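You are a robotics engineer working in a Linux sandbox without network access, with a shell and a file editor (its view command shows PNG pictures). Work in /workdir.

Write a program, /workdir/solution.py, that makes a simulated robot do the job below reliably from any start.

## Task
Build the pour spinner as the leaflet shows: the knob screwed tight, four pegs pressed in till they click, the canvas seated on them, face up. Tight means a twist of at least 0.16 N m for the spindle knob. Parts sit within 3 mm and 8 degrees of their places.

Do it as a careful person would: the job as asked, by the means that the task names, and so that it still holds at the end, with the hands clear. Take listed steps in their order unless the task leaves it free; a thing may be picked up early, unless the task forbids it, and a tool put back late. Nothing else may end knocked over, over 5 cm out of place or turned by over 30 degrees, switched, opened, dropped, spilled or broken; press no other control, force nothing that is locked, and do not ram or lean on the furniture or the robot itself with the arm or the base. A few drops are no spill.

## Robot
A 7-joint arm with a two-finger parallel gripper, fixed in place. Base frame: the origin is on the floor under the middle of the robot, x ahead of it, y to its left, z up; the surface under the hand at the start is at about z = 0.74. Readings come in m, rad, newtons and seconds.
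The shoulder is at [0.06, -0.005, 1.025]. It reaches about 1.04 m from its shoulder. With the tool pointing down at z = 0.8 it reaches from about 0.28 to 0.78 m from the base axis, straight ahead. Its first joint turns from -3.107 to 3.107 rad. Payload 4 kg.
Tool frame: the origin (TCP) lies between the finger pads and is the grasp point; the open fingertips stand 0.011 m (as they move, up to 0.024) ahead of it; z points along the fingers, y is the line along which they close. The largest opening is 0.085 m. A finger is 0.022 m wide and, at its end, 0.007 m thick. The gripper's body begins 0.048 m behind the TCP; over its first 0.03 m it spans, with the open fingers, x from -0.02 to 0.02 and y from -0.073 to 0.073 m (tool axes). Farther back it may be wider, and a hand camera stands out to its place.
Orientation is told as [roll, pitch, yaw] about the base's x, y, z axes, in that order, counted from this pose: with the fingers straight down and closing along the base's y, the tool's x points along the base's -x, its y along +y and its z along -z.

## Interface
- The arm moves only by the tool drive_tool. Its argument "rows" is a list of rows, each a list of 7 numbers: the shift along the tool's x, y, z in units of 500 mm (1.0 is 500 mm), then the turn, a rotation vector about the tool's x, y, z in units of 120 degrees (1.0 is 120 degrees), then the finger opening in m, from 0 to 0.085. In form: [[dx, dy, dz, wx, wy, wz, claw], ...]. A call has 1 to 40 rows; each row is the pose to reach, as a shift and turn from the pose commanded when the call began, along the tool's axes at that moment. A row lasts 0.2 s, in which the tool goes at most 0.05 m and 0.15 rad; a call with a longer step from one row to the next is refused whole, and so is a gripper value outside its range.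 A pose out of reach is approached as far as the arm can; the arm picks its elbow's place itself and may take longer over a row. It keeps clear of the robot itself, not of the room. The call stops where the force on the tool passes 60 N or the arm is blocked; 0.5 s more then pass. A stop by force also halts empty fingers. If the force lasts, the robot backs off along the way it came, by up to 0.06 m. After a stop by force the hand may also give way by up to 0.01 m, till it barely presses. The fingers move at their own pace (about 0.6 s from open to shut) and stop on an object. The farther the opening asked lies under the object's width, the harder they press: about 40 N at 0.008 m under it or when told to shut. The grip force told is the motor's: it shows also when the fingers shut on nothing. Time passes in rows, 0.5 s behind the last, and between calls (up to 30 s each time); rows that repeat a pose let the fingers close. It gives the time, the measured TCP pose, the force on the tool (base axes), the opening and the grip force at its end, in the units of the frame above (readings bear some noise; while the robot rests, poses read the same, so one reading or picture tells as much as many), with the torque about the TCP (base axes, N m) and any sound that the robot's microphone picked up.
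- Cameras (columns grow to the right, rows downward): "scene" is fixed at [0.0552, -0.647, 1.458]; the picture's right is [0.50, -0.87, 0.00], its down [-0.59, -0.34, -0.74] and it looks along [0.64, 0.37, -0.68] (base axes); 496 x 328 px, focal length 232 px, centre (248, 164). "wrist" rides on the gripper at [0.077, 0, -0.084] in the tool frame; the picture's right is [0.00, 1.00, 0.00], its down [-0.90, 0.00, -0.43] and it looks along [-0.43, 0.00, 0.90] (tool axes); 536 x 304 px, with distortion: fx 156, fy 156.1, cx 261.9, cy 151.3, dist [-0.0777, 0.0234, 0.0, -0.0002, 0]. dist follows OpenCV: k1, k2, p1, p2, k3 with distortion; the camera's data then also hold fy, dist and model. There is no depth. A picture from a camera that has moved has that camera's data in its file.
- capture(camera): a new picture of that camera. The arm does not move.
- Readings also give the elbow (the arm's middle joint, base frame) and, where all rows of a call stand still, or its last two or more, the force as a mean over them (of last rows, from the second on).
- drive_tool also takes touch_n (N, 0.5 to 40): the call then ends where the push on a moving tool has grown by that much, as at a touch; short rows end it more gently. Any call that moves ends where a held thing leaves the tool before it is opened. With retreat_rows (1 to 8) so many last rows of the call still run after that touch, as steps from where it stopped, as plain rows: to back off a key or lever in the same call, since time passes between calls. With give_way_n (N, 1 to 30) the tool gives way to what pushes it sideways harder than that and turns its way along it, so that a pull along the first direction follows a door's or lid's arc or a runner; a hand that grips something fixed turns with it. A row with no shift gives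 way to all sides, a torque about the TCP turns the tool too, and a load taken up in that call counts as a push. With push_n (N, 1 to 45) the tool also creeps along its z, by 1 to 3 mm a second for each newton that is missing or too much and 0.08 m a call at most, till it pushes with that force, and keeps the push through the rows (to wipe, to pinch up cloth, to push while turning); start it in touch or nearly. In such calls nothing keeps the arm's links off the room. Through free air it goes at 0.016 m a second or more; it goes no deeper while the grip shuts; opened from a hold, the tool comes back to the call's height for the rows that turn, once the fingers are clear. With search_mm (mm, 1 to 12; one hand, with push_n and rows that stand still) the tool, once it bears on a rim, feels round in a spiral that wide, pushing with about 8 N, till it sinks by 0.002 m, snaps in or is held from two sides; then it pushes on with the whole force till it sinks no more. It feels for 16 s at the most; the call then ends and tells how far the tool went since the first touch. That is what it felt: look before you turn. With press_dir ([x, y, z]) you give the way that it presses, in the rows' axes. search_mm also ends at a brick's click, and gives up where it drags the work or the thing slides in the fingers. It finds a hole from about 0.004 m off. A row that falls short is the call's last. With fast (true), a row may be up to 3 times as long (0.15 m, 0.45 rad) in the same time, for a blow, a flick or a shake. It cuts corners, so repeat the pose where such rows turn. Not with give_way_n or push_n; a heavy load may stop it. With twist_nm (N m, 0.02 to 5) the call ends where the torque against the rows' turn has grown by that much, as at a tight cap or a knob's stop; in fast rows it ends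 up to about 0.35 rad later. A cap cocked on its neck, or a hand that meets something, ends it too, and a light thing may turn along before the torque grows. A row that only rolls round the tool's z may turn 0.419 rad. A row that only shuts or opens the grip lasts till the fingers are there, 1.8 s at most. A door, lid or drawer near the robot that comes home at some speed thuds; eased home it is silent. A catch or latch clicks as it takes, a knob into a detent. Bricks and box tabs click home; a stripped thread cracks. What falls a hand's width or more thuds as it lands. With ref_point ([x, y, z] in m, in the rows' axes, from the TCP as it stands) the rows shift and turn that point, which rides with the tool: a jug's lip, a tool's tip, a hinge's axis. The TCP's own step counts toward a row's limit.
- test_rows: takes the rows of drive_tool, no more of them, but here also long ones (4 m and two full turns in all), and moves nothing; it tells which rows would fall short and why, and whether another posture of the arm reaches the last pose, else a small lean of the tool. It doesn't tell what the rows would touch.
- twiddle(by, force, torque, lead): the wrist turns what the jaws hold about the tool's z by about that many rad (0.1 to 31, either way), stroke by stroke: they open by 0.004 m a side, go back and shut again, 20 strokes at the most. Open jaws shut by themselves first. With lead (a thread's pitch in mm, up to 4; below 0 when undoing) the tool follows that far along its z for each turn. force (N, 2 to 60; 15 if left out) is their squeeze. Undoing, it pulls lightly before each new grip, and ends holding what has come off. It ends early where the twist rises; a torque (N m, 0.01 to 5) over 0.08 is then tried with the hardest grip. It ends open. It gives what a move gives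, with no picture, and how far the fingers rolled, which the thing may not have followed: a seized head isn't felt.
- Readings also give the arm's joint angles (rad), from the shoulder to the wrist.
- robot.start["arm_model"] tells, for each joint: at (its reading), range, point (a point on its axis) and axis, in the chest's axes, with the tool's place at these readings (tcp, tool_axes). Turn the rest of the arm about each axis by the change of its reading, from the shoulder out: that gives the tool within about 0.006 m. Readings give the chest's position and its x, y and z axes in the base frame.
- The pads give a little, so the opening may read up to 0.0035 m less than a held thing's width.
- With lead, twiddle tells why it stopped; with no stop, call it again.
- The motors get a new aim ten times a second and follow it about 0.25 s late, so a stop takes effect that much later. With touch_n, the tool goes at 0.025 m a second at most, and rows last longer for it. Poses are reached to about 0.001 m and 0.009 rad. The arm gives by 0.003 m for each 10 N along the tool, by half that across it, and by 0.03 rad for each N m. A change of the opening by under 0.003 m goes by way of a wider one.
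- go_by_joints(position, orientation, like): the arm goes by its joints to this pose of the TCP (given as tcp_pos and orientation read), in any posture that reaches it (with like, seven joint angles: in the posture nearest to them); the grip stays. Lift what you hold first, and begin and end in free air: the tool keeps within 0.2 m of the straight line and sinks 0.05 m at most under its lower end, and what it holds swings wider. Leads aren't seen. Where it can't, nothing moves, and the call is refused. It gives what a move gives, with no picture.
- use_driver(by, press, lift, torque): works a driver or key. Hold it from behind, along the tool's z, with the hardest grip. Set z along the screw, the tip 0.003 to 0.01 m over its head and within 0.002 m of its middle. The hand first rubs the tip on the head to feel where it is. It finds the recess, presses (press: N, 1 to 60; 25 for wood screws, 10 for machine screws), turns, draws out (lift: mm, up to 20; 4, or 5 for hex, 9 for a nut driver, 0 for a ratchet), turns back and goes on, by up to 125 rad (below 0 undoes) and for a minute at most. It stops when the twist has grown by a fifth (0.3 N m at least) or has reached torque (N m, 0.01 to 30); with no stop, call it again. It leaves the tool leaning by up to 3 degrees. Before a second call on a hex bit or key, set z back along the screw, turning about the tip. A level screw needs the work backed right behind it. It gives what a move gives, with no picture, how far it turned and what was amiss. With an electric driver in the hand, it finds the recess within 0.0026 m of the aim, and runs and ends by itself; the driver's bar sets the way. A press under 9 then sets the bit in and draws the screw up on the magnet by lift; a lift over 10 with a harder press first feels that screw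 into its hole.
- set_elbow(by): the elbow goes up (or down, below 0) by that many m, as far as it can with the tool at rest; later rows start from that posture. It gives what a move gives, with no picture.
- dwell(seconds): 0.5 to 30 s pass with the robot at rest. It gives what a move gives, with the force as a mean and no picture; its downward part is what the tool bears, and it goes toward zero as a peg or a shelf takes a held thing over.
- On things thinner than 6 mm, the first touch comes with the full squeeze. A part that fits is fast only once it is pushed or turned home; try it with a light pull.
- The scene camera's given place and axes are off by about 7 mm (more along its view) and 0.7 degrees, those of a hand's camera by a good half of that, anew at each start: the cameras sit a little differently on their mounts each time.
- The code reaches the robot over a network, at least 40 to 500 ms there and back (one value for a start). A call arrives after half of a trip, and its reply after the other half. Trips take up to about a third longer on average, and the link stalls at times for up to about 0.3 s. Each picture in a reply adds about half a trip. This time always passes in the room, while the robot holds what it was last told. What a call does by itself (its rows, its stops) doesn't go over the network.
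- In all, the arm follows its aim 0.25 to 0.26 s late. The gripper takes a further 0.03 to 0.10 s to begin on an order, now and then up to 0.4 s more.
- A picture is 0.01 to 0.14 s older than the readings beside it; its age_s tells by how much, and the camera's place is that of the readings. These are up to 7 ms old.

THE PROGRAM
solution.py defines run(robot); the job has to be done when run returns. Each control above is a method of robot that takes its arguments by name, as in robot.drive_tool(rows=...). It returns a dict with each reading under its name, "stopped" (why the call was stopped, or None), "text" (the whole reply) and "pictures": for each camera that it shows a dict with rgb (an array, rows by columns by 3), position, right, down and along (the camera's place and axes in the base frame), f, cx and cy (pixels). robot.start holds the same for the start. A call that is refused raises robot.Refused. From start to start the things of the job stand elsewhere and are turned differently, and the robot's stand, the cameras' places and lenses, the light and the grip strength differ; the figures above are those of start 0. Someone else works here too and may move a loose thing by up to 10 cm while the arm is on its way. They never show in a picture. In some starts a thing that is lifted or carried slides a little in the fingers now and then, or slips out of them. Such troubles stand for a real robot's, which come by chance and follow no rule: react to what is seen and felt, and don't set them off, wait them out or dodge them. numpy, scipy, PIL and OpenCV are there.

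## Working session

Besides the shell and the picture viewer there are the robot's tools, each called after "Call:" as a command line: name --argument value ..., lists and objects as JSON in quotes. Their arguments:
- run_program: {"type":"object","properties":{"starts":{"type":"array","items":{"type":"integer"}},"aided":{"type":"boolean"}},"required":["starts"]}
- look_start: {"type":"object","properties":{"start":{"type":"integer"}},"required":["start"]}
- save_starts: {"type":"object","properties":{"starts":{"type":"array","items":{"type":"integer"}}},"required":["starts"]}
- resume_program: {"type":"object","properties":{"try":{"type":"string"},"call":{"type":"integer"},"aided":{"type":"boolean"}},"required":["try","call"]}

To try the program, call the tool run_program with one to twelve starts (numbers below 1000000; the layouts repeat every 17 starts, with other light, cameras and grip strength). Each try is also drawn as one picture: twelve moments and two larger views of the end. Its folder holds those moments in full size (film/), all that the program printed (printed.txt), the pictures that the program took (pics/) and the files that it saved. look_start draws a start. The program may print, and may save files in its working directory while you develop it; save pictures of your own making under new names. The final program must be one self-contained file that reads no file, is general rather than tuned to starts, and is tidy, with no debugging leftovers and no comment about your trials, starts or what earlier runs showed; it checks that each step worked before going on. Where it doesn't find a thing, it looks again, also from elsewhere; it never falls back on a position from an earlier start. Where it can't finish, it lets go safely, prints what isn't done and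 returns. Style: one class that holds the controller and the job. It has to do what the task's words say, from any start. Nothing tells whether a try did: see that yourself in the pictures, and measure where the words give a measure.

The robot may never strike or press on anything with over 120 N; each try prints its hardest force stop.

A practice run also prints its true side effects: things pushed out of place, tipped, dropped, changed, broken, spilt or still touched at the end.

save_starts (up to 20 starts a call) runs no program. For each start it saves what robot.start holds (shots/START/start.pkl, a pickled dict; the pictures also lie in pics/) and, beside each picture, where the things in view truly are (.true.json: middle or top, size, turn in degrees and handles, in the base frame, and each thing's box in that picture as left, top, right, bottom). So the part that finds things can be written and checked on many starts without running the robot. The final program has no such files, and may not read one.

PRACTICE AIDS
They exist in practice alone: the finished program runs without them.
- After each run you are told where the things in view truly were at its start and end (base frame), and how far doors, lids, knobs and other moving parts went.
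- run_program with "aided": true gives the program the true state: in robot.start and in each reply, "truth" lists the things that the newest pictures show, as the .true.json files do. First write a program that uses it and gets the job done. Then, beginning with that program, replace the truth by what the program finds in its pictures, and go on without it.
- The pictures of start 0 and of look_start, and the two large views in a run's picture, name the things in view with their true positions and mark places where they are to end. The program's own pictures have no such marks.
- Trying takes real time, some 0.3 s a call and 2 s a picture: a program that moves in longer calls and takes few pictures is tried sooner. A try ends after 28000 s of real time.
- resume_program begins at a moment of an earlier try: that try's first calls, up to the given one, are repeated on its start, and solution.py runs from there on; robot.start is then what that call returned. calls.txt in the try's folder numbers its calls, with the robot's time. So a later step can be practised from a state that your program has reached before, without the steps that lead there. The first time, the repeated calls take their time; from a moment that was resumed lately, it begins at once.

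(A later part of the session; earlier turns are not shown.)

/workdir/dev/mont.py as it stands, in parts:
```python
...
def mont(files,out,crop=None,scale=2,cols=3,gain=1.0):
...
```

View /workdir/v/a.png

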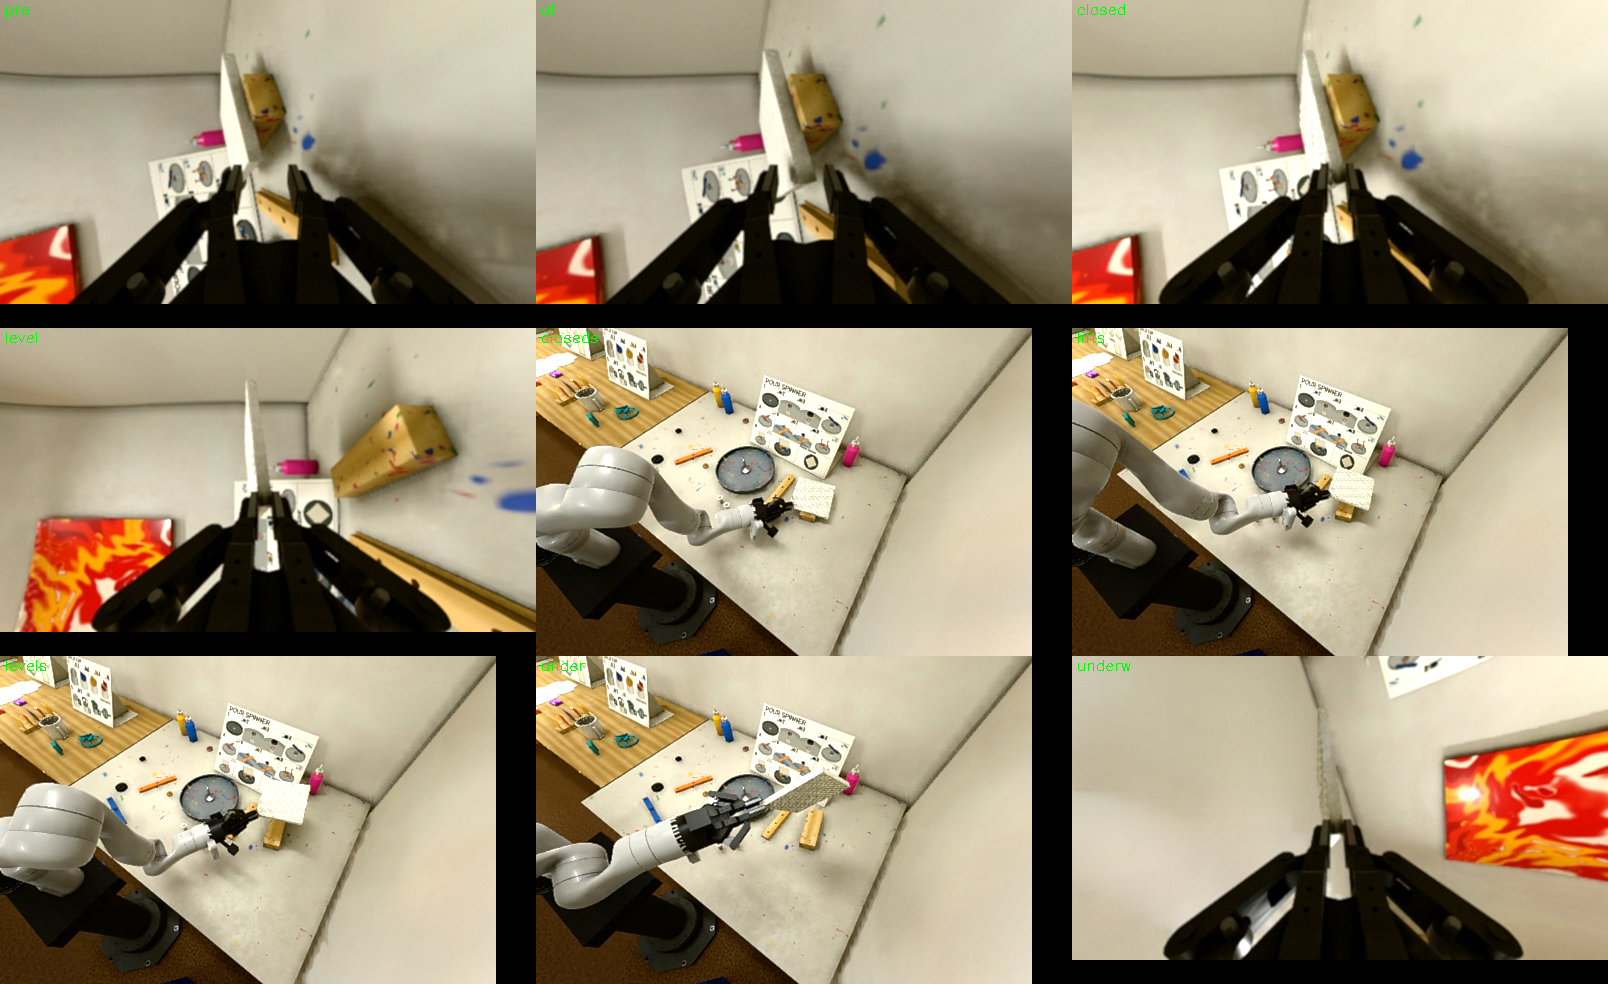

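```bash
cd /workdir; ls; ls dev runs; cat dev/base.py; cat dev/cam.py; cat dev/ba.py; cat dev/mont.py; cat dev/L
```

```text
dev
pics
runs
shots
solution.py
start0
v
dev:
L
ba.py
base.py
cam.py
mont.py
t1.py

runs:
002_start0
003_start0
004_start0
004_start2
005_start0
006_start1
007_start0
008_start0
009_start0
010_start0
011_start0
012_start7
import numpy as np, cv2, pickle, time
from scipy.spatial.transform import Rotation as Rot
np.set_printoptions(precision=4, suppress=True, linewidth=200)
R0 = np.diag([-1.0, 1.0, -1.0])
def rot(roll=0, pitch=0, yaw=0):
    return Rot.from_euler('xyz', [roll, pitch, yaw]).as_matrix() @ R0
def rv(R): return Rot.from_matrix(R).as_rotvec()
class B:
    def __init__(s, robot):
        s.r = robot; s.take(robot.start); s.claw = 0.085
        s.pc, s.Rc = s.p.copy(), s.R.copy()
    def take(s, rep):
        s.rep = rep
        if 'tcp_pos' in rep:
            s.p = np.array(rep['tcp_pos']); s.R = rot(*rep['orientation']); s.q=np.array(rep['joint angles'])
        return rep
    def sync(s):
        s.pc, s.Rc = s.p.copy(), s.R.copy()
    def rows(s, pts, step=0.045, ang=0.14):
        rows = []; p0, R0_ = s.pc, s.Rc
        lp, lR = p0, R0_
        for p, R, c in pts:
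            p = np.asarray(p, float)
            w = rv(lR.T @ R)
            n = max(1, int(np.ceil(max(np.linalg.norm(p - lp) / step, np.linalg.norm(w) / ang))))
            for i in range(1, n + 1):
                q = lp + (p - lp) * i / n; Q = lR @ Rot.from_rotvec(w * i / n).as_matrix()
                rows.append([*(R0_.T @ (q - p0) / 0.5), *(rv(R0_.T @ Q) / np.radians(120)), c])
            lp, lR = p, R
        return [[float(v) for v in r] for r in rows]
    def show(s, tag):
        rep=s.rep
        print(tag, 'cmd',s.pc, 'err mm', np.round((s.p-s.pc)*1000,1), 'F', rep['ft_force'], 'M', rep['moment'], 'w', rep['grip_width'], rep['gripper_force'], (rep['stopped'] or '')[:60], 't', rep['time_s'], {k:v for k,v in rep.items() if not k.startswith('stopped') and k not in ('mean force','tcp_pos','orientation','ft_force','moment','grip_width','gripper_force','stopped','time_s','text','pictures','truth','joint angles','elbow','chest position','chest axes',"joints allow a turn about the tool's z of")} or '')
    def go(s, p=None, R=None, claw=None, step=0.045, hold=0, **kw):
        if claw is not None: s.claw = claw
        R = s.Rc if R is None else R
        p = s.pc if p is None else np.array(p,float)
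        rows = s.rows([(p, R, s.claw)], step)
        rows += [rows[-1]] * hold
        rep = s.take(s.r.drive_tool(rows=rows, **kw))
        p0=s.pc; s.pc, s.Rc = p, R
        s.show('go')
        if rep['stopped'] and "row's line" in rep['stopped']:
            d=(p-p0)/np.linalg.norm(p-p0); s.pc=p0+d*((s.p-p0)@d); print('    touch at',s.p)
        elif rep['stopped'] or np.linalg.norm(s.p-s.pc)>0.008 or 'push_n' in kw:
            print('   TEXT', [l for l in rep['text'].split('\n') if l.split(':')[0] not in ('time_s','ft_force','moment','grip_width','gripper_force','joint angles','elbow','chest position','chest axes')]); s.sync()
        return rep
    def snap(s, name, cam='wrist'):
        rep = s.r.capture(camera=cam)
        pic = dict(rep['pictures'][cam]); pic['tcp']=s.p; pic['R']=s.R; pic['truth']=rep.get('truth'); pic['width']=s.rep.get('grip_width'); pic['q']=s.q
        pickle.dump(pic, open(f'{name}.pkl', 'wb'))
        s.truth=rep.get('truth')
        return pic
    def settle(s,p,R=None,tol=0.0007):
        p=np.array(p,float); R=s.Rc if R is None else R
        if np.linalg.norm(p-s.pc)>1e-4: s.go(p,R)
        for i in range(4):
            if np.linalg.norm((s.p-p)[:2])<tol and abs(s.p[2]-p[2])<0.001: break
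            s.pc=s.pc+0.7*(s.p-s.pc); s.Rc=s.Rc@Rot.from_rotvec(0.7*rv(s.Rc.T@s.R)).as_matrix(); s.go(p,R)
    def find(s,name,near=None):
        L=[t for t in s.truth if name in t['name']]
        if near is not None: L.sort(key=lambda t:np.linalg.norm(np.array(t['centre'][:2])-np.array(near[:2])))
        return L[0] if L else None
    def tell(s,name,near=None):
        t=s.find(name,near); print('   TRUE',name,t and (t['centre'],t['yaw'],t['tilt'],t['foot_top_z']))
        return t
    def fly(s,p,R,claw=None,z=0.93):
        if claw is not None: s.claw=claw
        pts=[([s.pc[0],s.pc[1],max(z,s.pc[2])],s.Rc,s.claw),([p[0],p[1],max(z,p[2])],R,s.claw),(p,R,s.claw)]
        rows=s.rows(pts)
        s.take(s.r.drive_tool(rows=rows)); s.pc,s.Rc=np.array(p,float),R; s.show('fly')
        if s.rep['stopped'] or np.linalg.norm(s.p-s.pc)>0.008: print(s.rep['text'][:300]); s.sync()
def tip(w): return 0.0105+np.sqrt(0.0571**2-(0.0376-(0.085-w)/2)**2)-0.043
def Y(yaw,tilt=0): return rot(0,tilt,np.pi+yaw)
import builtins
_log=open('log.txt','w')
def print(*a): builtins.print(*a,file=_log,flush=True)
import numpy as np, cv2, pickle
from scipy.spatial.transform import Rotation as Rot
np.set_printoptions(precision=4, suppress=True, linewidth=200)
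class V:
    def __init__(s,pic):
        if isinstance(pic,str): pic=pickle.load(open(pic,'rb'))
        s.pic=pic; s.rgb=pic['rgb']; s.c=np.array(pic['position'],float)
        A=np.array([pic['right'],pic['down'],pic['along']]).T
        u,_,vt=np.linalg.svd(A); s.A=u@vt
        s.f=np.array([pic['f'],pic.get('fy',pic['f'])]); s.pp=np.array([pic['cx'],pic['cy']]); s.dist=np.array(pic.get('dist',np.zeros(5)))
    def proj(s,P):
        q=(np.asarray(P,float)-s.c)@s.A
        z=np.maximum(q[...,2],1e-4); x=q[...,0]/z;y=q[...,1]/z
        k1,k2,p1,p2,k3=s.dist; r2=x*x+y*y; g=1+r2*(k1+r2*(k2+r2*k3))
        return np.stack([x*g+2*p1*x*y+p2*(r2+2*x*x), y*g+p1*(r2+2*y*y)+2*p2*x*y],-1)*s.f+s.pp
    def ray(s,uv):
        K=np.array([[s.f[0],0,s.pp[0]],[0,s.f[1],s.pp[1]],[0,0,1]])
        n=cv2.undistortPointsIter(np.asarray(uv,float).reshape(-1,1,2),K,s.dist,None,None,(3,30,1e-9)).reshape(-1,2)
        return np.c_[n,np.ones(len(n))]@s.A.T
    def hit(s,uv,z):
        r=s.ray(uv); return s.c+r*((z-s.c[2])/r[:,2])[:,None]
    def ortho(s,x0,x1,y0,y1,z,res=0.001):
        X,Y=np.meshgrid(np.arange(x0,x1,res),np.arange(y0,y1,res),indexing='ij')
        uv=s.proj(np.stack([X,Y,np.full_like(X,z)],-1)).astype(np.float32)
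        return cv2.remap(s.rgb,uv[...,0],uv[...,1],cv2.INTER_CUBIC)
def cal(v,x):
    x=np.array(x); v.c=v.c+v.A@x[:3]*1e-3; v.A=v.A@Rot.from_rotvec(x[3:6]*1e-3).as_matrix(); return v
X0=[-1.74,0.7,6.99,1.04,1.08,2.84]
def plane(v,o,e1,e2,a,b,res=0.0002,grid=0.005,gain=1.4):
    U,W=np.meshgrid(np.arange(a[0],a[1],res),np.arange(b[0],b[1],res))
    P=np.array(o)+U[...,None]*np.array(e1)+W[...,None]*np.array(e2)
    uv=v.proj(P).astype(np.float32); im=cv2.remap(v.rgb,uv[...,0],uv[...,1],cv2.INTER_CUBIC)[:,:,::-1]
    im=np.clip(im*gain,0,255).astype(np.uint8).copy()
    for u in np.arange(np.ceil(a[0]/grid),a[1]/grid):
        for w in np.arange(np.ceil(b[0]/grid),b[1]/grid):
            cv2.circle(im,(int(round((u*grid-a[0])/res)),int(round((w*grid-b[0])/res))),1+(u%2==0 and w%2==0)+2*(u==0 and w==0),(0,255,0),-1)
    return im
import sys;sys.path.insert(0,'dev')
from cam import *
from scipy.optimize import least_squares
import copy
def chroma(im):
    f=im.astype(np.float32)+8
    l=np.log(f); return np.dstack([l[...,0]-l[...,1],l[...,2]-l[...,1],0.5*l[...,1]])
def tracks(vs,box,res=0.001,z=0.74):
    O=[v.ortho(*box,z,res) for v in vs]
    C=[chroma(o) for o in O]
    valid=[cv2.erode((o.max(2)>45).astype(np.uint8),np.ones((31,31))) for o in O]
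    out=[];taken=[]
    for i in range(len(vs)):
        c=C[i][...,:2]; s=np.linalg.norm(cv2.GaussianBlur(c,(0,0),2)-cv2.GaussianBlur(c,(0,0),8),axis=2)
        pk=(s==cv2.dilate(s,np.ones((17,17))))&(s>0.08)&(valid[i]>0)
        for a,b in zip(*np.nonzero(pk)):
            if min(a,b)<25 or a>=s.shape[0]-25 or b>=s.shape[1]-25: continue
            if any(abs(a-t[0])<14 and abs(b-t[1])<14 for t in taken): continue
            T=C[i][a-10:a+11,b-10:b+11]; tr=[]
            for j in range(len(vs)):
                if not valid[j][a,b]: continue
                m=cv2.matchTemplate(C[j][a-24:a+25,b-24:b+25],T,cv2.TM_CCOEFF_NORMED)
                y,x=np.unravel_index(m.argmax(),m.shape)
                if m[y,x]<0.85 or min(x,y)==0 or max(x,y)==28: continue
                dy=(m[y-1,x]-m[y+1,x])/(2*(m[y-1,x]-2*m[y,x]+m[y+1,x])); dx=(m[y,x-1]-m[y,x+1])/(2*(m[y,x-1]-2*m[y,x]+m[y,x+1]))
                P=np.array([box[0]+(a+y-14+dy)*res,box[2]+(b+x-14+dx)*res,z])
                tr.append((j,vs[j].proj(P)))
            if len(tr)>=3: out.append(tr); taken.append((a,b))
    return out
def solve(vs,tr,free_views=False,free_f=False):
    nv=len(vs)
    vi=np.array([j for t in tr for j,_ in t]); ti=np.array([k for k,t in enumerate(tr) for _ in t]); uv=np.array([u for t in tr for _,u in t])
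    def views(x):
        out=[]
        for j,v in enumerate(vs):
            w=copy.copy(v); w.c=v.c+v.A@x[:3]*1e-3; w.A=v.A@Rot.from_rotvec(x[3:6]*1e-3).as_matrix()
            if free_f: w.f=v.f*(1+x[6]*1e-3); w.pp=v.pp+x[7:9]*0.1
            if free_views:
                d=x[9+6*j:15+6*j]; w.c=w.c+d[:3]*1e-3; w.A=Rot.from_rotvec(d[3:]*1e-3).as_matrix()@w.A
            out.append(w)
        return out
    wt=np.ones(len(vi))
    def pts(ws):
        D=np.zeros((len(vi),3));C=D.copy()
        for j,w in enumerate(ws):
            m=vi==j
            if m.any(): D[m]=w.ray(uv[m]);C[m]=w.c
        D/=np.linalg.norm(D,axis=1)[:,None]
        M=(np.eye(3)-D[:,:,None]*D[:,None,:])*wt[:,None,None]
        A=np.zeros((len(tr),3,3));b=np.zeros((len(tr),3))
        np.add.at(A,ti,M);np.add.at(b,ti,np.einsum('nij,nj->ni',M,C))
        return np.linalg.solve(A+1e-9*np.eye(3),b[...,None])[...,0]
    def res(x):
        ws=views(x);P=pts(ws);r=np.zeros_like(uv)
        for j,w in enumerate(ws):
            m=vi==j; r[m]=w.proj(P[ti[m]])-uv[m]
        return r,P
    x=np.zeros(9+6*nv*free_views)
    prior=np.r_[[5]*3,[10]*3,[10]*3,([0.5]*3+[1.5]*3)*nv*free_views]
    for it in range(3):
        o=least_squares(lambda x:np.r_[(res(x)[0]*np.sqrt(wt)[:,None]).ravel()/0.2,x/prior],x,max_nfev=6); x=o.x
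        r,P=res(x); e=np.linalg.norm(r,axis=1); wt=1/(1+(e/0.3)**2)
    sd=np.sqrt(np.diag(np.linalg.inv(o.jac.T@o.jac)))
    return x,sd,e,P,views(x)
if __name__=='__main__':
  for d in ['runs/004_start0/','runs/004_start2/']:
    vs=[V(d+f'c{i}.pkl') for i in range(10)]
    tr=tracks(vs,(0.3,0.85,-0.5,0.15)); print(len(tr),sum(map(len,tr)))
    for fv,ff in [(0,0),(0,1),(1,0),(1,1)]:
        x,sd,e,P,ws=solve(vs,tr,fv,ff)
        print(fv,ff,np.round(x[:9],2),np.round(sd[:9],2),'med px',np.median(e).round(3),'z',np.percentile(P[:,2],[10,25,50,75]))
        if fv and not ff: print(np.round(x[9:].reshape(-1,6),2))
import pickle,cv2,numpy as np,sys,glob
def load(f):
    if f.endswith('.pkl'): return np.ascontiguousarray(pickle.load(open(f,'rb'))['rgb'][:,:,::-1])
    return cv2.imread(f)
def mont(files,out,crop=None,scale=2,cols=3,gain=1.0):
    ims=[]
    for f in files:
        im=load(f) if isinstance(f,str) else f
        if crop: x,y,w,h=crop; im=im[y:y+h,x:x+w]
        im=cv2.resize(im,None,fx=scale,fy=scale,interpolation=cv2.INTER_CUBIC)
        im=np.clip(im*gain,0,255).astype(np.uint8)
        if isinstance(f,str): cv2.putText(im,f.split('/')[-1][:-4],(4,14),0,0.5,(0,255,0),1)
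        ims.append(im)
    H=max(i.shape[0] for i in ims);W=max(i.shape[1] for i in ims)
    ims=[cv2.copyMakeBorder(i,0,H-i.shape[0],0,W-i.shape[1],0) for i in ims]
    while len(ims)%cols: ims.append(ims[0]*0)
    cv2.imwrite(out,np.vstack([np.hstack(ims[i:i+cols]) for i in range(0,len(ims),cols)]))
#!/bin/bash
cd /workdir; d=$(ls -d runs/* | tail -1); cat $d/log.txt | grep -v -e '^joint' -e '^elbow' -e '^chest' | cut -c1-${1:-260}
```

View /workdir/start0/pics/000_scene.png

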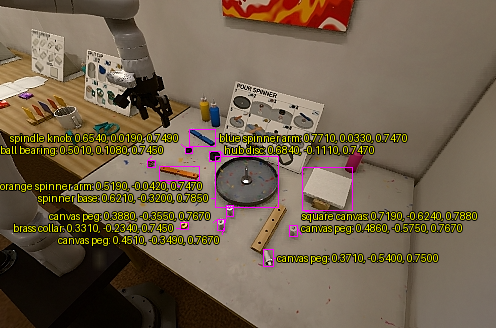

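```bash
cd /workdir; ls runs/003_start0 runs/004_start0 runs/007_start0 runs/011_start0 runs/012_start7 | tr '\n' ' '; python -c "
import sys;sys.path.insert(0,'dev')
from mont import *
mont([f'runs/004_start0/c{i}.pkl' for i in range(9)],'v/a.png',scale=1.1,cols=3)
"; cat shots/0/pics/000_scene.true.json | head -c 3000
```

```text
runs/003_start0: bearing.pkl blue.pkl calls.txt canvas.pkl collar.pkl film film.png hub.pkl knob.pkl lying.pkl orange.pkl peg.pkl peg2.pkl pics printed.txt solution.py spindle.pkl spindle2.pkl  runs/004_start0: c0.pkl c1.pkl c2.pkl c3.pkl c4.pkl c5.pkl c6.pkl c7.pkl c8.pkl c9.pkl calls.txt film film.png pics printed.txt solution.py w0.pkl w20.pkl w40.pkl w60.pkl  runs/007_start0: calls.txt done_ball.pkl done_blue.pkl done_bras.pkl done_hub .pkl done_oran.pkl film film.png in_ball.pkl in_blue.pkl in_bras.pkl in_hub .pkl in_oran.pkl in_spin.pkl log.txt on_ball.pkl on_blue.pkl on_bras.pkl on_hub .pkl on_oran.pkl on_spin.pkl over_ball.pkl over_blue.pkl over_bras.pkl over_hub .pkl over_oran.pkl over_spin.pkl pics pre_ball.pkl pre_blue.pkl pre_bras.pkl pre_hub .pkl pre_oran.pkl pre_spin.pkl printed.txt solution.py tw0.pkl tw1.pkl tw2.pkl tw3.pkl  runs/011_start0: A_done.pkl A_in.pkl A_over.pkl A_pre.pkl Ap11.pkl Ap2.pkl Ap5.pkl Ap8.pkl Aq.pkl B_done.pkl B_in.pkl B_over.pkl B_pre.pkl Bp11.pkl Bp2.pkl Bp5.pkl Bp8.pkl Bq.pkl calls.txt done.pkl film film.png log.txt pics printed.txt solution.py w.pkl  runs/012_start7: at.pkl c.pkl calls.txt closed.pkl closeds.pkl film film.png l.pkl level.pkl levels.pkl lifts.pkl log.txt pics pre.pkl pres.pkl printed.txt solution.py under.pkl underw.pkl {"time_s": 0.0, "things": [{"name": "ball bearing", "centre": [0.501, 0.108, 0.745], "size": [0.035, 0.033, 0.011], "yaw": -154.0, "tilt": 0, "foot_top_z": [0.74, 0.751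], "box": [147, 160, 155, 167]}, {"name": "hub disc", "centre": [0.684, -0.111, 0.747], "size": [0.052, 0.049, 0.014], "yaw": -69.0, "tilt": 0, "foot_top_z": [0.74, 0.754], "box": [209, 151, 220, 161]}, {"name": "brass collar", "centre": [0.331, -0.234, 0.745], "size": [0.026, 0.025, 0.01], "yaw": 91.0, "tilt": 0, "foot_top_z": [0.74, 0.75], "box": [180, 222, 188, 229]}, {"name": "blue spinner arm", "centre": [0.771, 0.033, 0.747], "size": [0.176, 0.022, 0.014], "yaw": -102.0, "tilt": 0, "foot_top_z": [0.74, 0.754], "box": [189, 129, 215, 146]}, {"name": "orange spinner arm", "centre": [0.519, -0.042, 0.747], "size": [0.176, 0.022, 0.014], "yaw": 103.0, "tilt": 0, "foot_top_z": [0.74, 0.754], "box": [159, 166, 199, 180]}, {"name": "square canvas", "centre": [0.719, -0.624, 0.788], "size": [0.15, 0.15, 0.016], "yaw": -89.0, "tilt": 0, "foot_top_z": [0.78, 0.796], "box": [302, 167, 352, 210]}, {"name": "canvas peg", "centre": [0.486, -0.575, 0.767], "size": [0.024, 0.024, 0.055], "yaw": -162.0, "tilt": 0, "foot_top_z": [0.74, 0.795], "box": [289, 225, 297, 236]}, {"name": "canvas peg", "centre": [0.371, -0.54, 0.75], "size": [0.024, 0.024, 0.055], "yaw": 111.0, "tilt": 83, "foot_top_z": [0.732, 0.768], "box": [263, 249, 273, 266]}, {"name": "canvas peg", "centre": [0.388, -0.355, 0.767], "size": [0.024, 0.024, 0.055], "yaw": 135.0, "tilt": 0, "foot_top_z": [0.74, 0.795], "box": [217, 219, 224, 230]}, {"name": "canvas peg", "centre": [0.451, -0.349, 0.767], "size": [0.024, 0.024, 0.055], "yaw": -141.0, "tilt": 0, "foot_top_z": [0.74, 0.795], "box": [226, 205, 233, 216]}, {"name": "spindle knob", "centre": [0.654, 0.019, 0.749], "size": [0.034, 0.032, 0.018], "yaw": 99.0, "tilt": 0, "foot_top_z": [0.74, 0.757], "box": [185, 147, 192, 153]}, {"name": "spinner base", "centre":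 [0.621, -0.32, 0.785], "size": [0.26, 0.26, 0.09], "yaw": -90.0, "tilt": 0, "foot_top_z": [0.74, 0.83], "box": [215, 156, 278, 207]}]}
```

View /workdir/v/a.png

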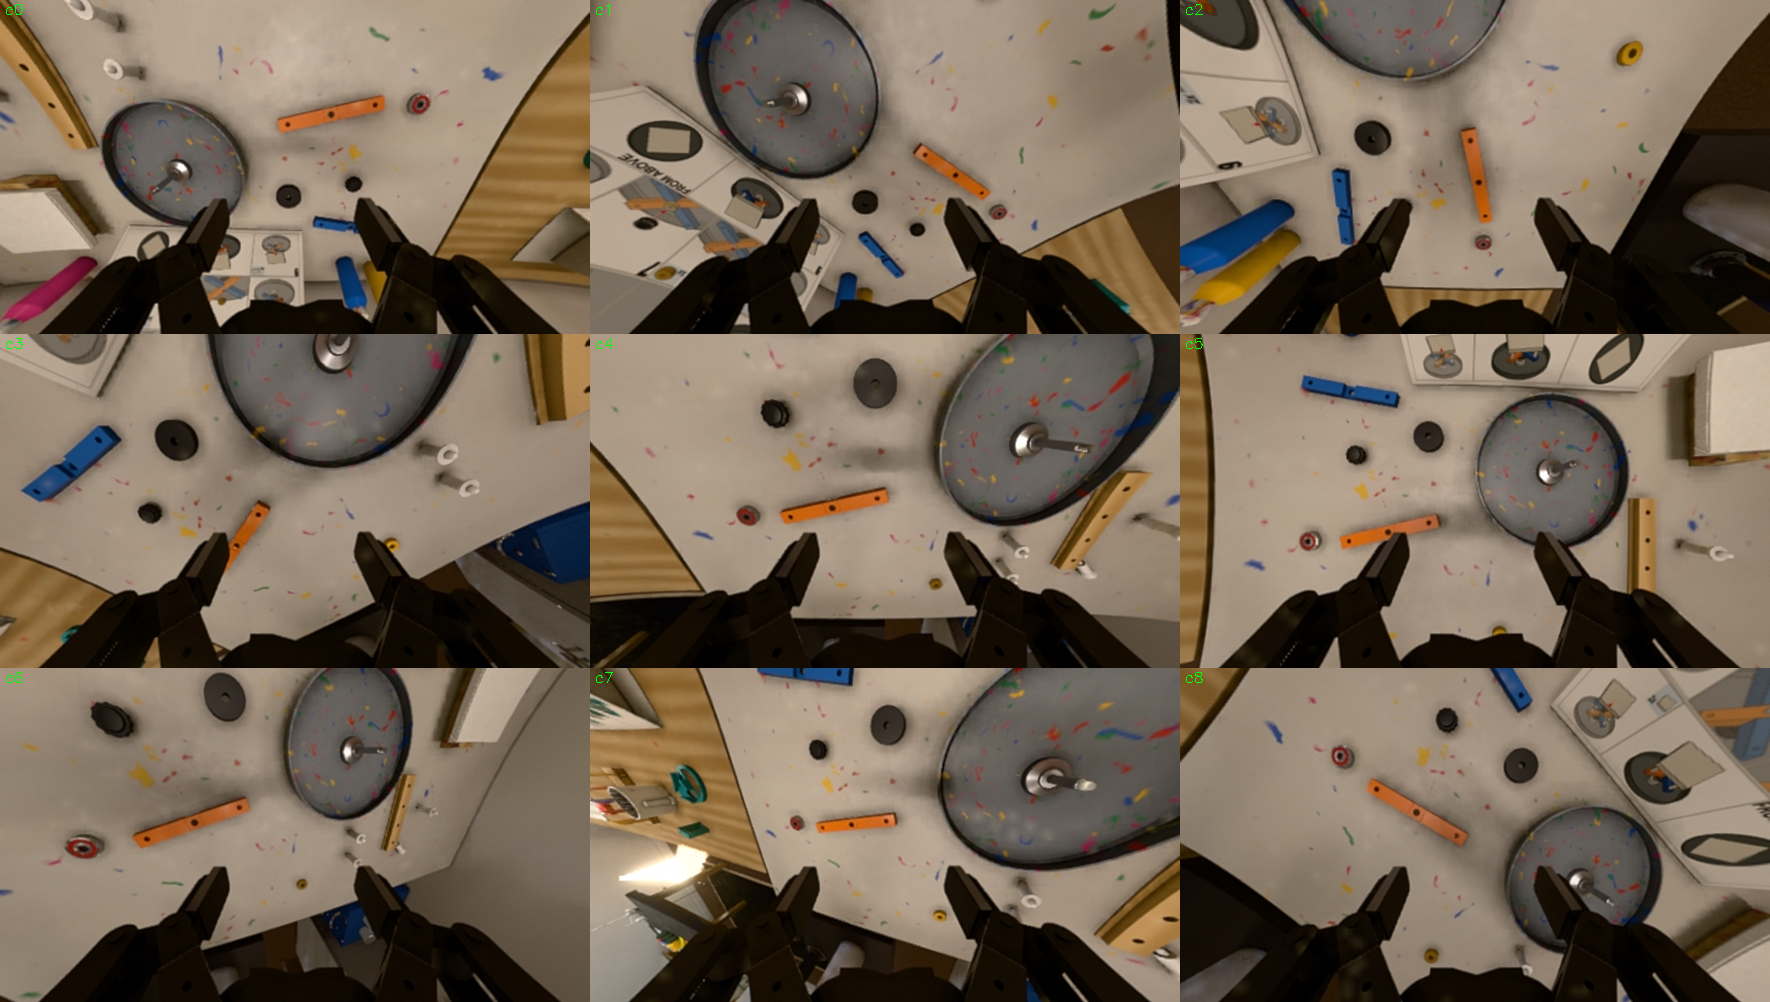

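```bash
cd /workdir; python -c "
import sys;sys.path.insert(0,'dev')
from mont import *
fs=[]
for n in ['ball','hub ','blue','oran','bras','spin']:
  for k in ['pre','over','on','done']: fs.append(f'runs/007_start0/{k}_{n}.pkl')
mont(fs,'v/a.png',crop=(150,30,230,200),scale=1.5,cols=4,gain=1.2)
fs=['runs/011_start0/'+n+'.pkl' for n in 'A_pre A_in A_over Ap5 A_done B_pre B_in B_over Bp5 B_done done w'.split()]
mont(fs,'v/b.png',crop=(120,20,290,220),scale=1.5,cols=4,gain=1.2)
"
```

```text
Traceback (most recent call last):
  File "<string>", line 7, in <module>
    mont(fs,'v/a.png',crop=(150,30,230,200),scale=1.5,cols=4,gain=1.2)
    ~~~~^^^^^^^^^^^^^^^^^^^^^^^^^^^^^^^^^^^^^^^^^^^^^^^^^^^^^^^^^^^^^^
  File "/workdir/dev/mont.py", line 8, in mont
    im=load(f) if isinstance(f,str) else f
       ~~~~^^^
  File "/workdir/dev/mont.py", line 3, in load
    if f.endswith('.pkl'): return np.ascontiguousarray(pickle.load(open(f,'rb'))['rgb'][:,:,::-1])
                                                                   ~~~~^^^^^^^^
FileNotFoundError: [Errno 2] No such file or directory: 'runs/007_start0/done_spin.pkl'
```

View /workdir/v/a.png

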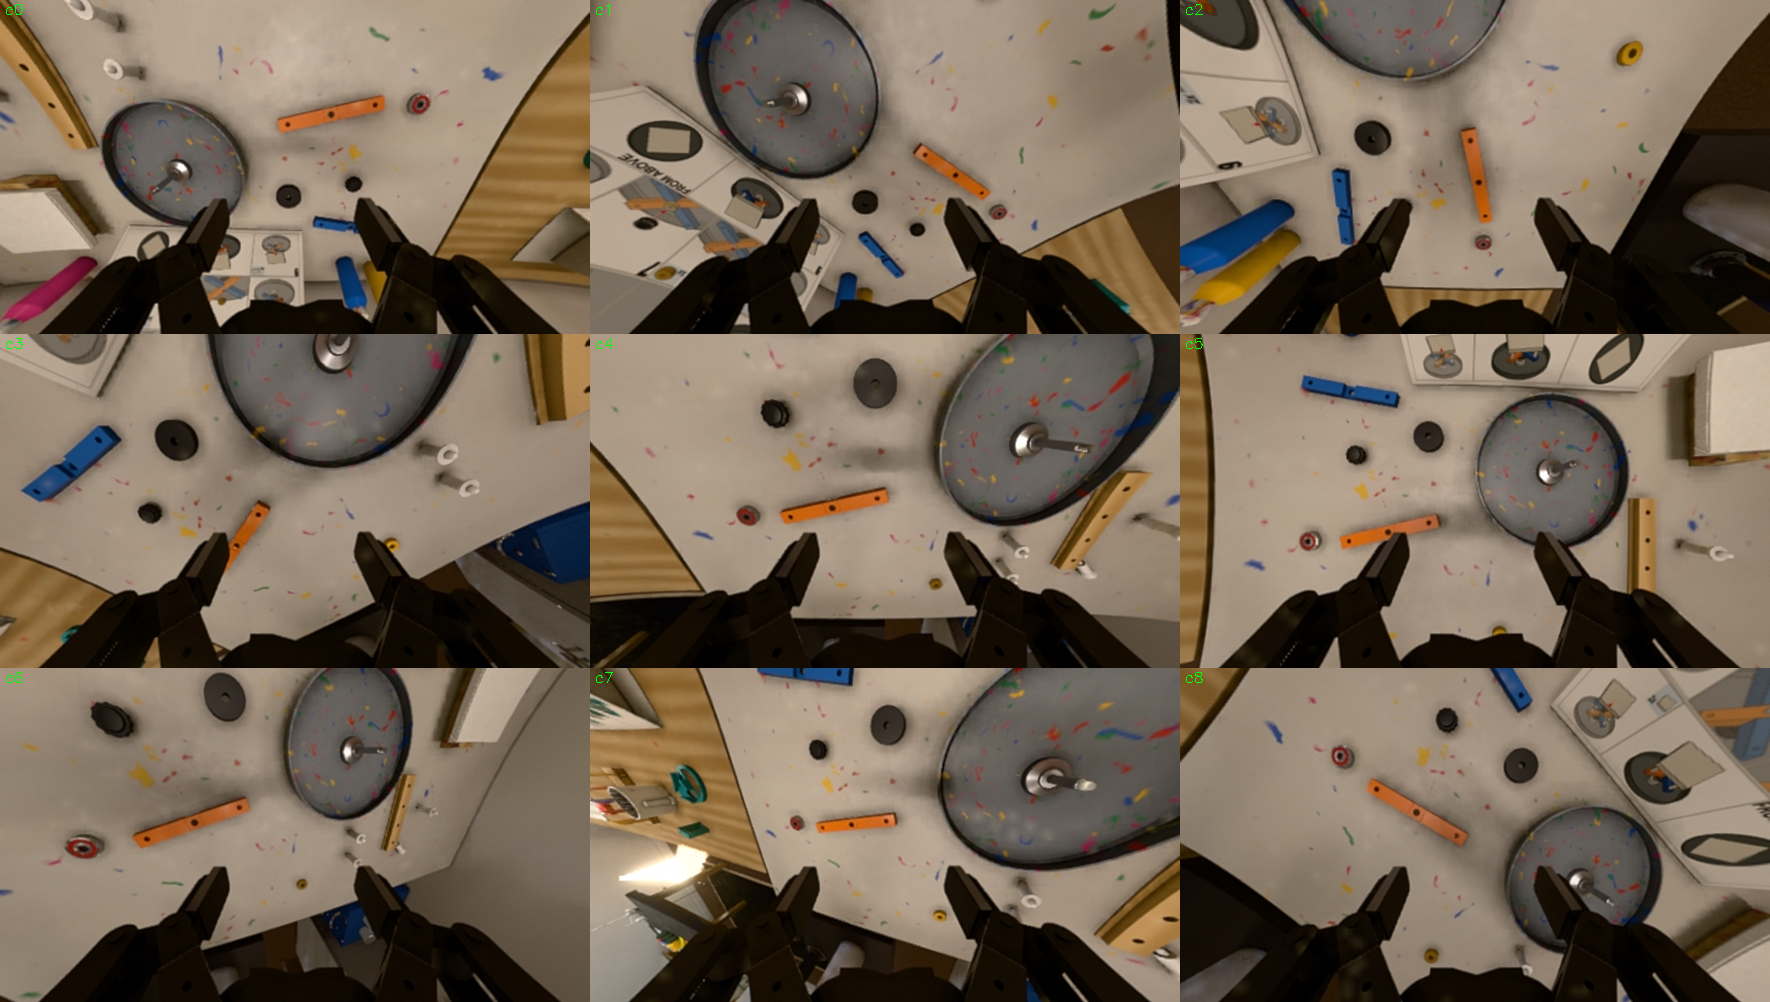

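View /workdir/v/b.png

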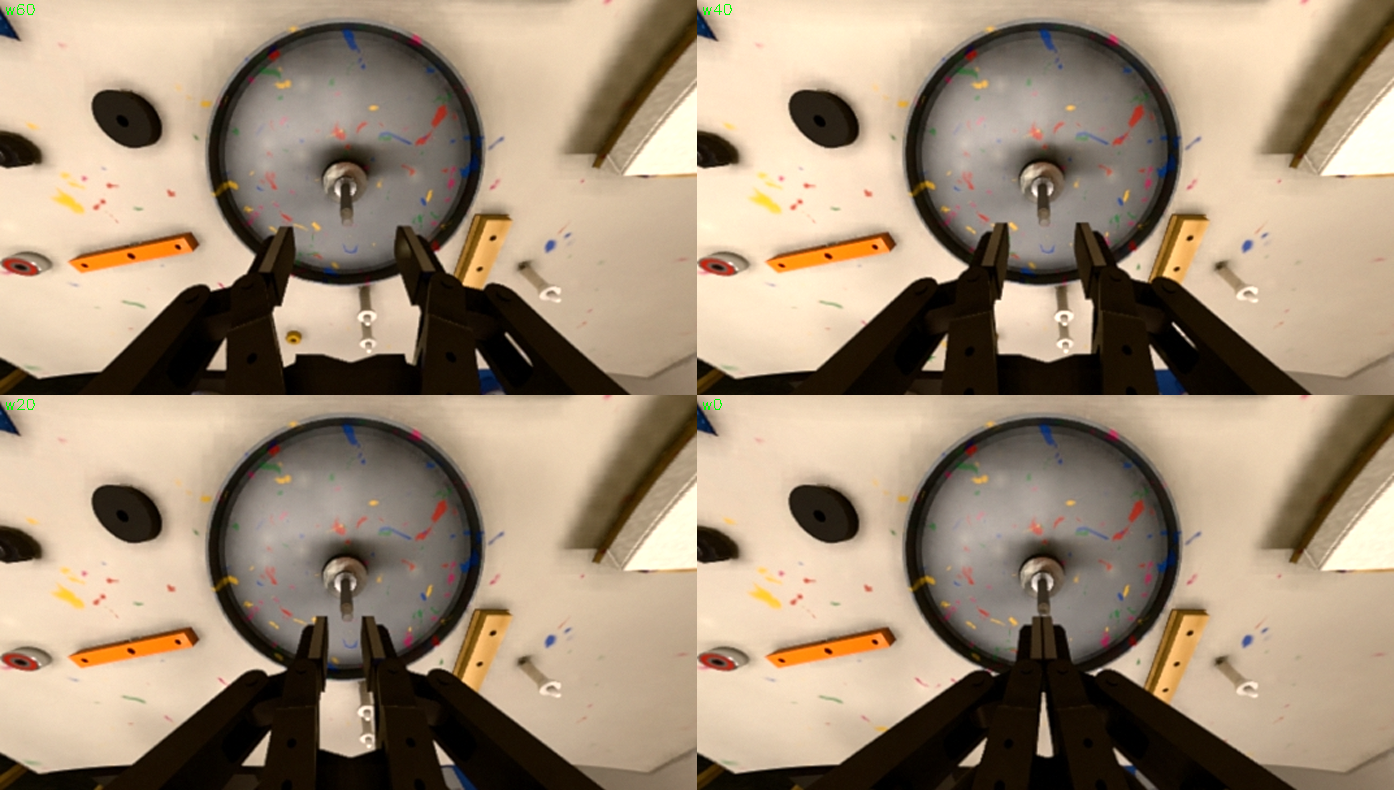

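```bash
cd /workdir; python -c "
import sys;sys.path.insert(0,'dev')
from mont import *
fs=[]
for n in ['ball','hub ','blue','oran','bras','spin']:
  for k in ['pre','in','over','on']: fs.append(f'runs/007_start0/{k}_{n}.pkl')
mont(fs,'v/a.png',crop=(150,70,230,170),scale=1.4,cols=4,gain=1.2)
fs=['runs/011_start0/'+n+'.pkl' for n in 'A_pre A_in A_over Ap5 A_done B_pre B_in B_over Bp5 B_done done w'.split()]
mont(fs,'v/b.png',crop=(120,20,290,220),scale=1.3,cols=4,gain=1.2)
"
```

```text
(no output)
```

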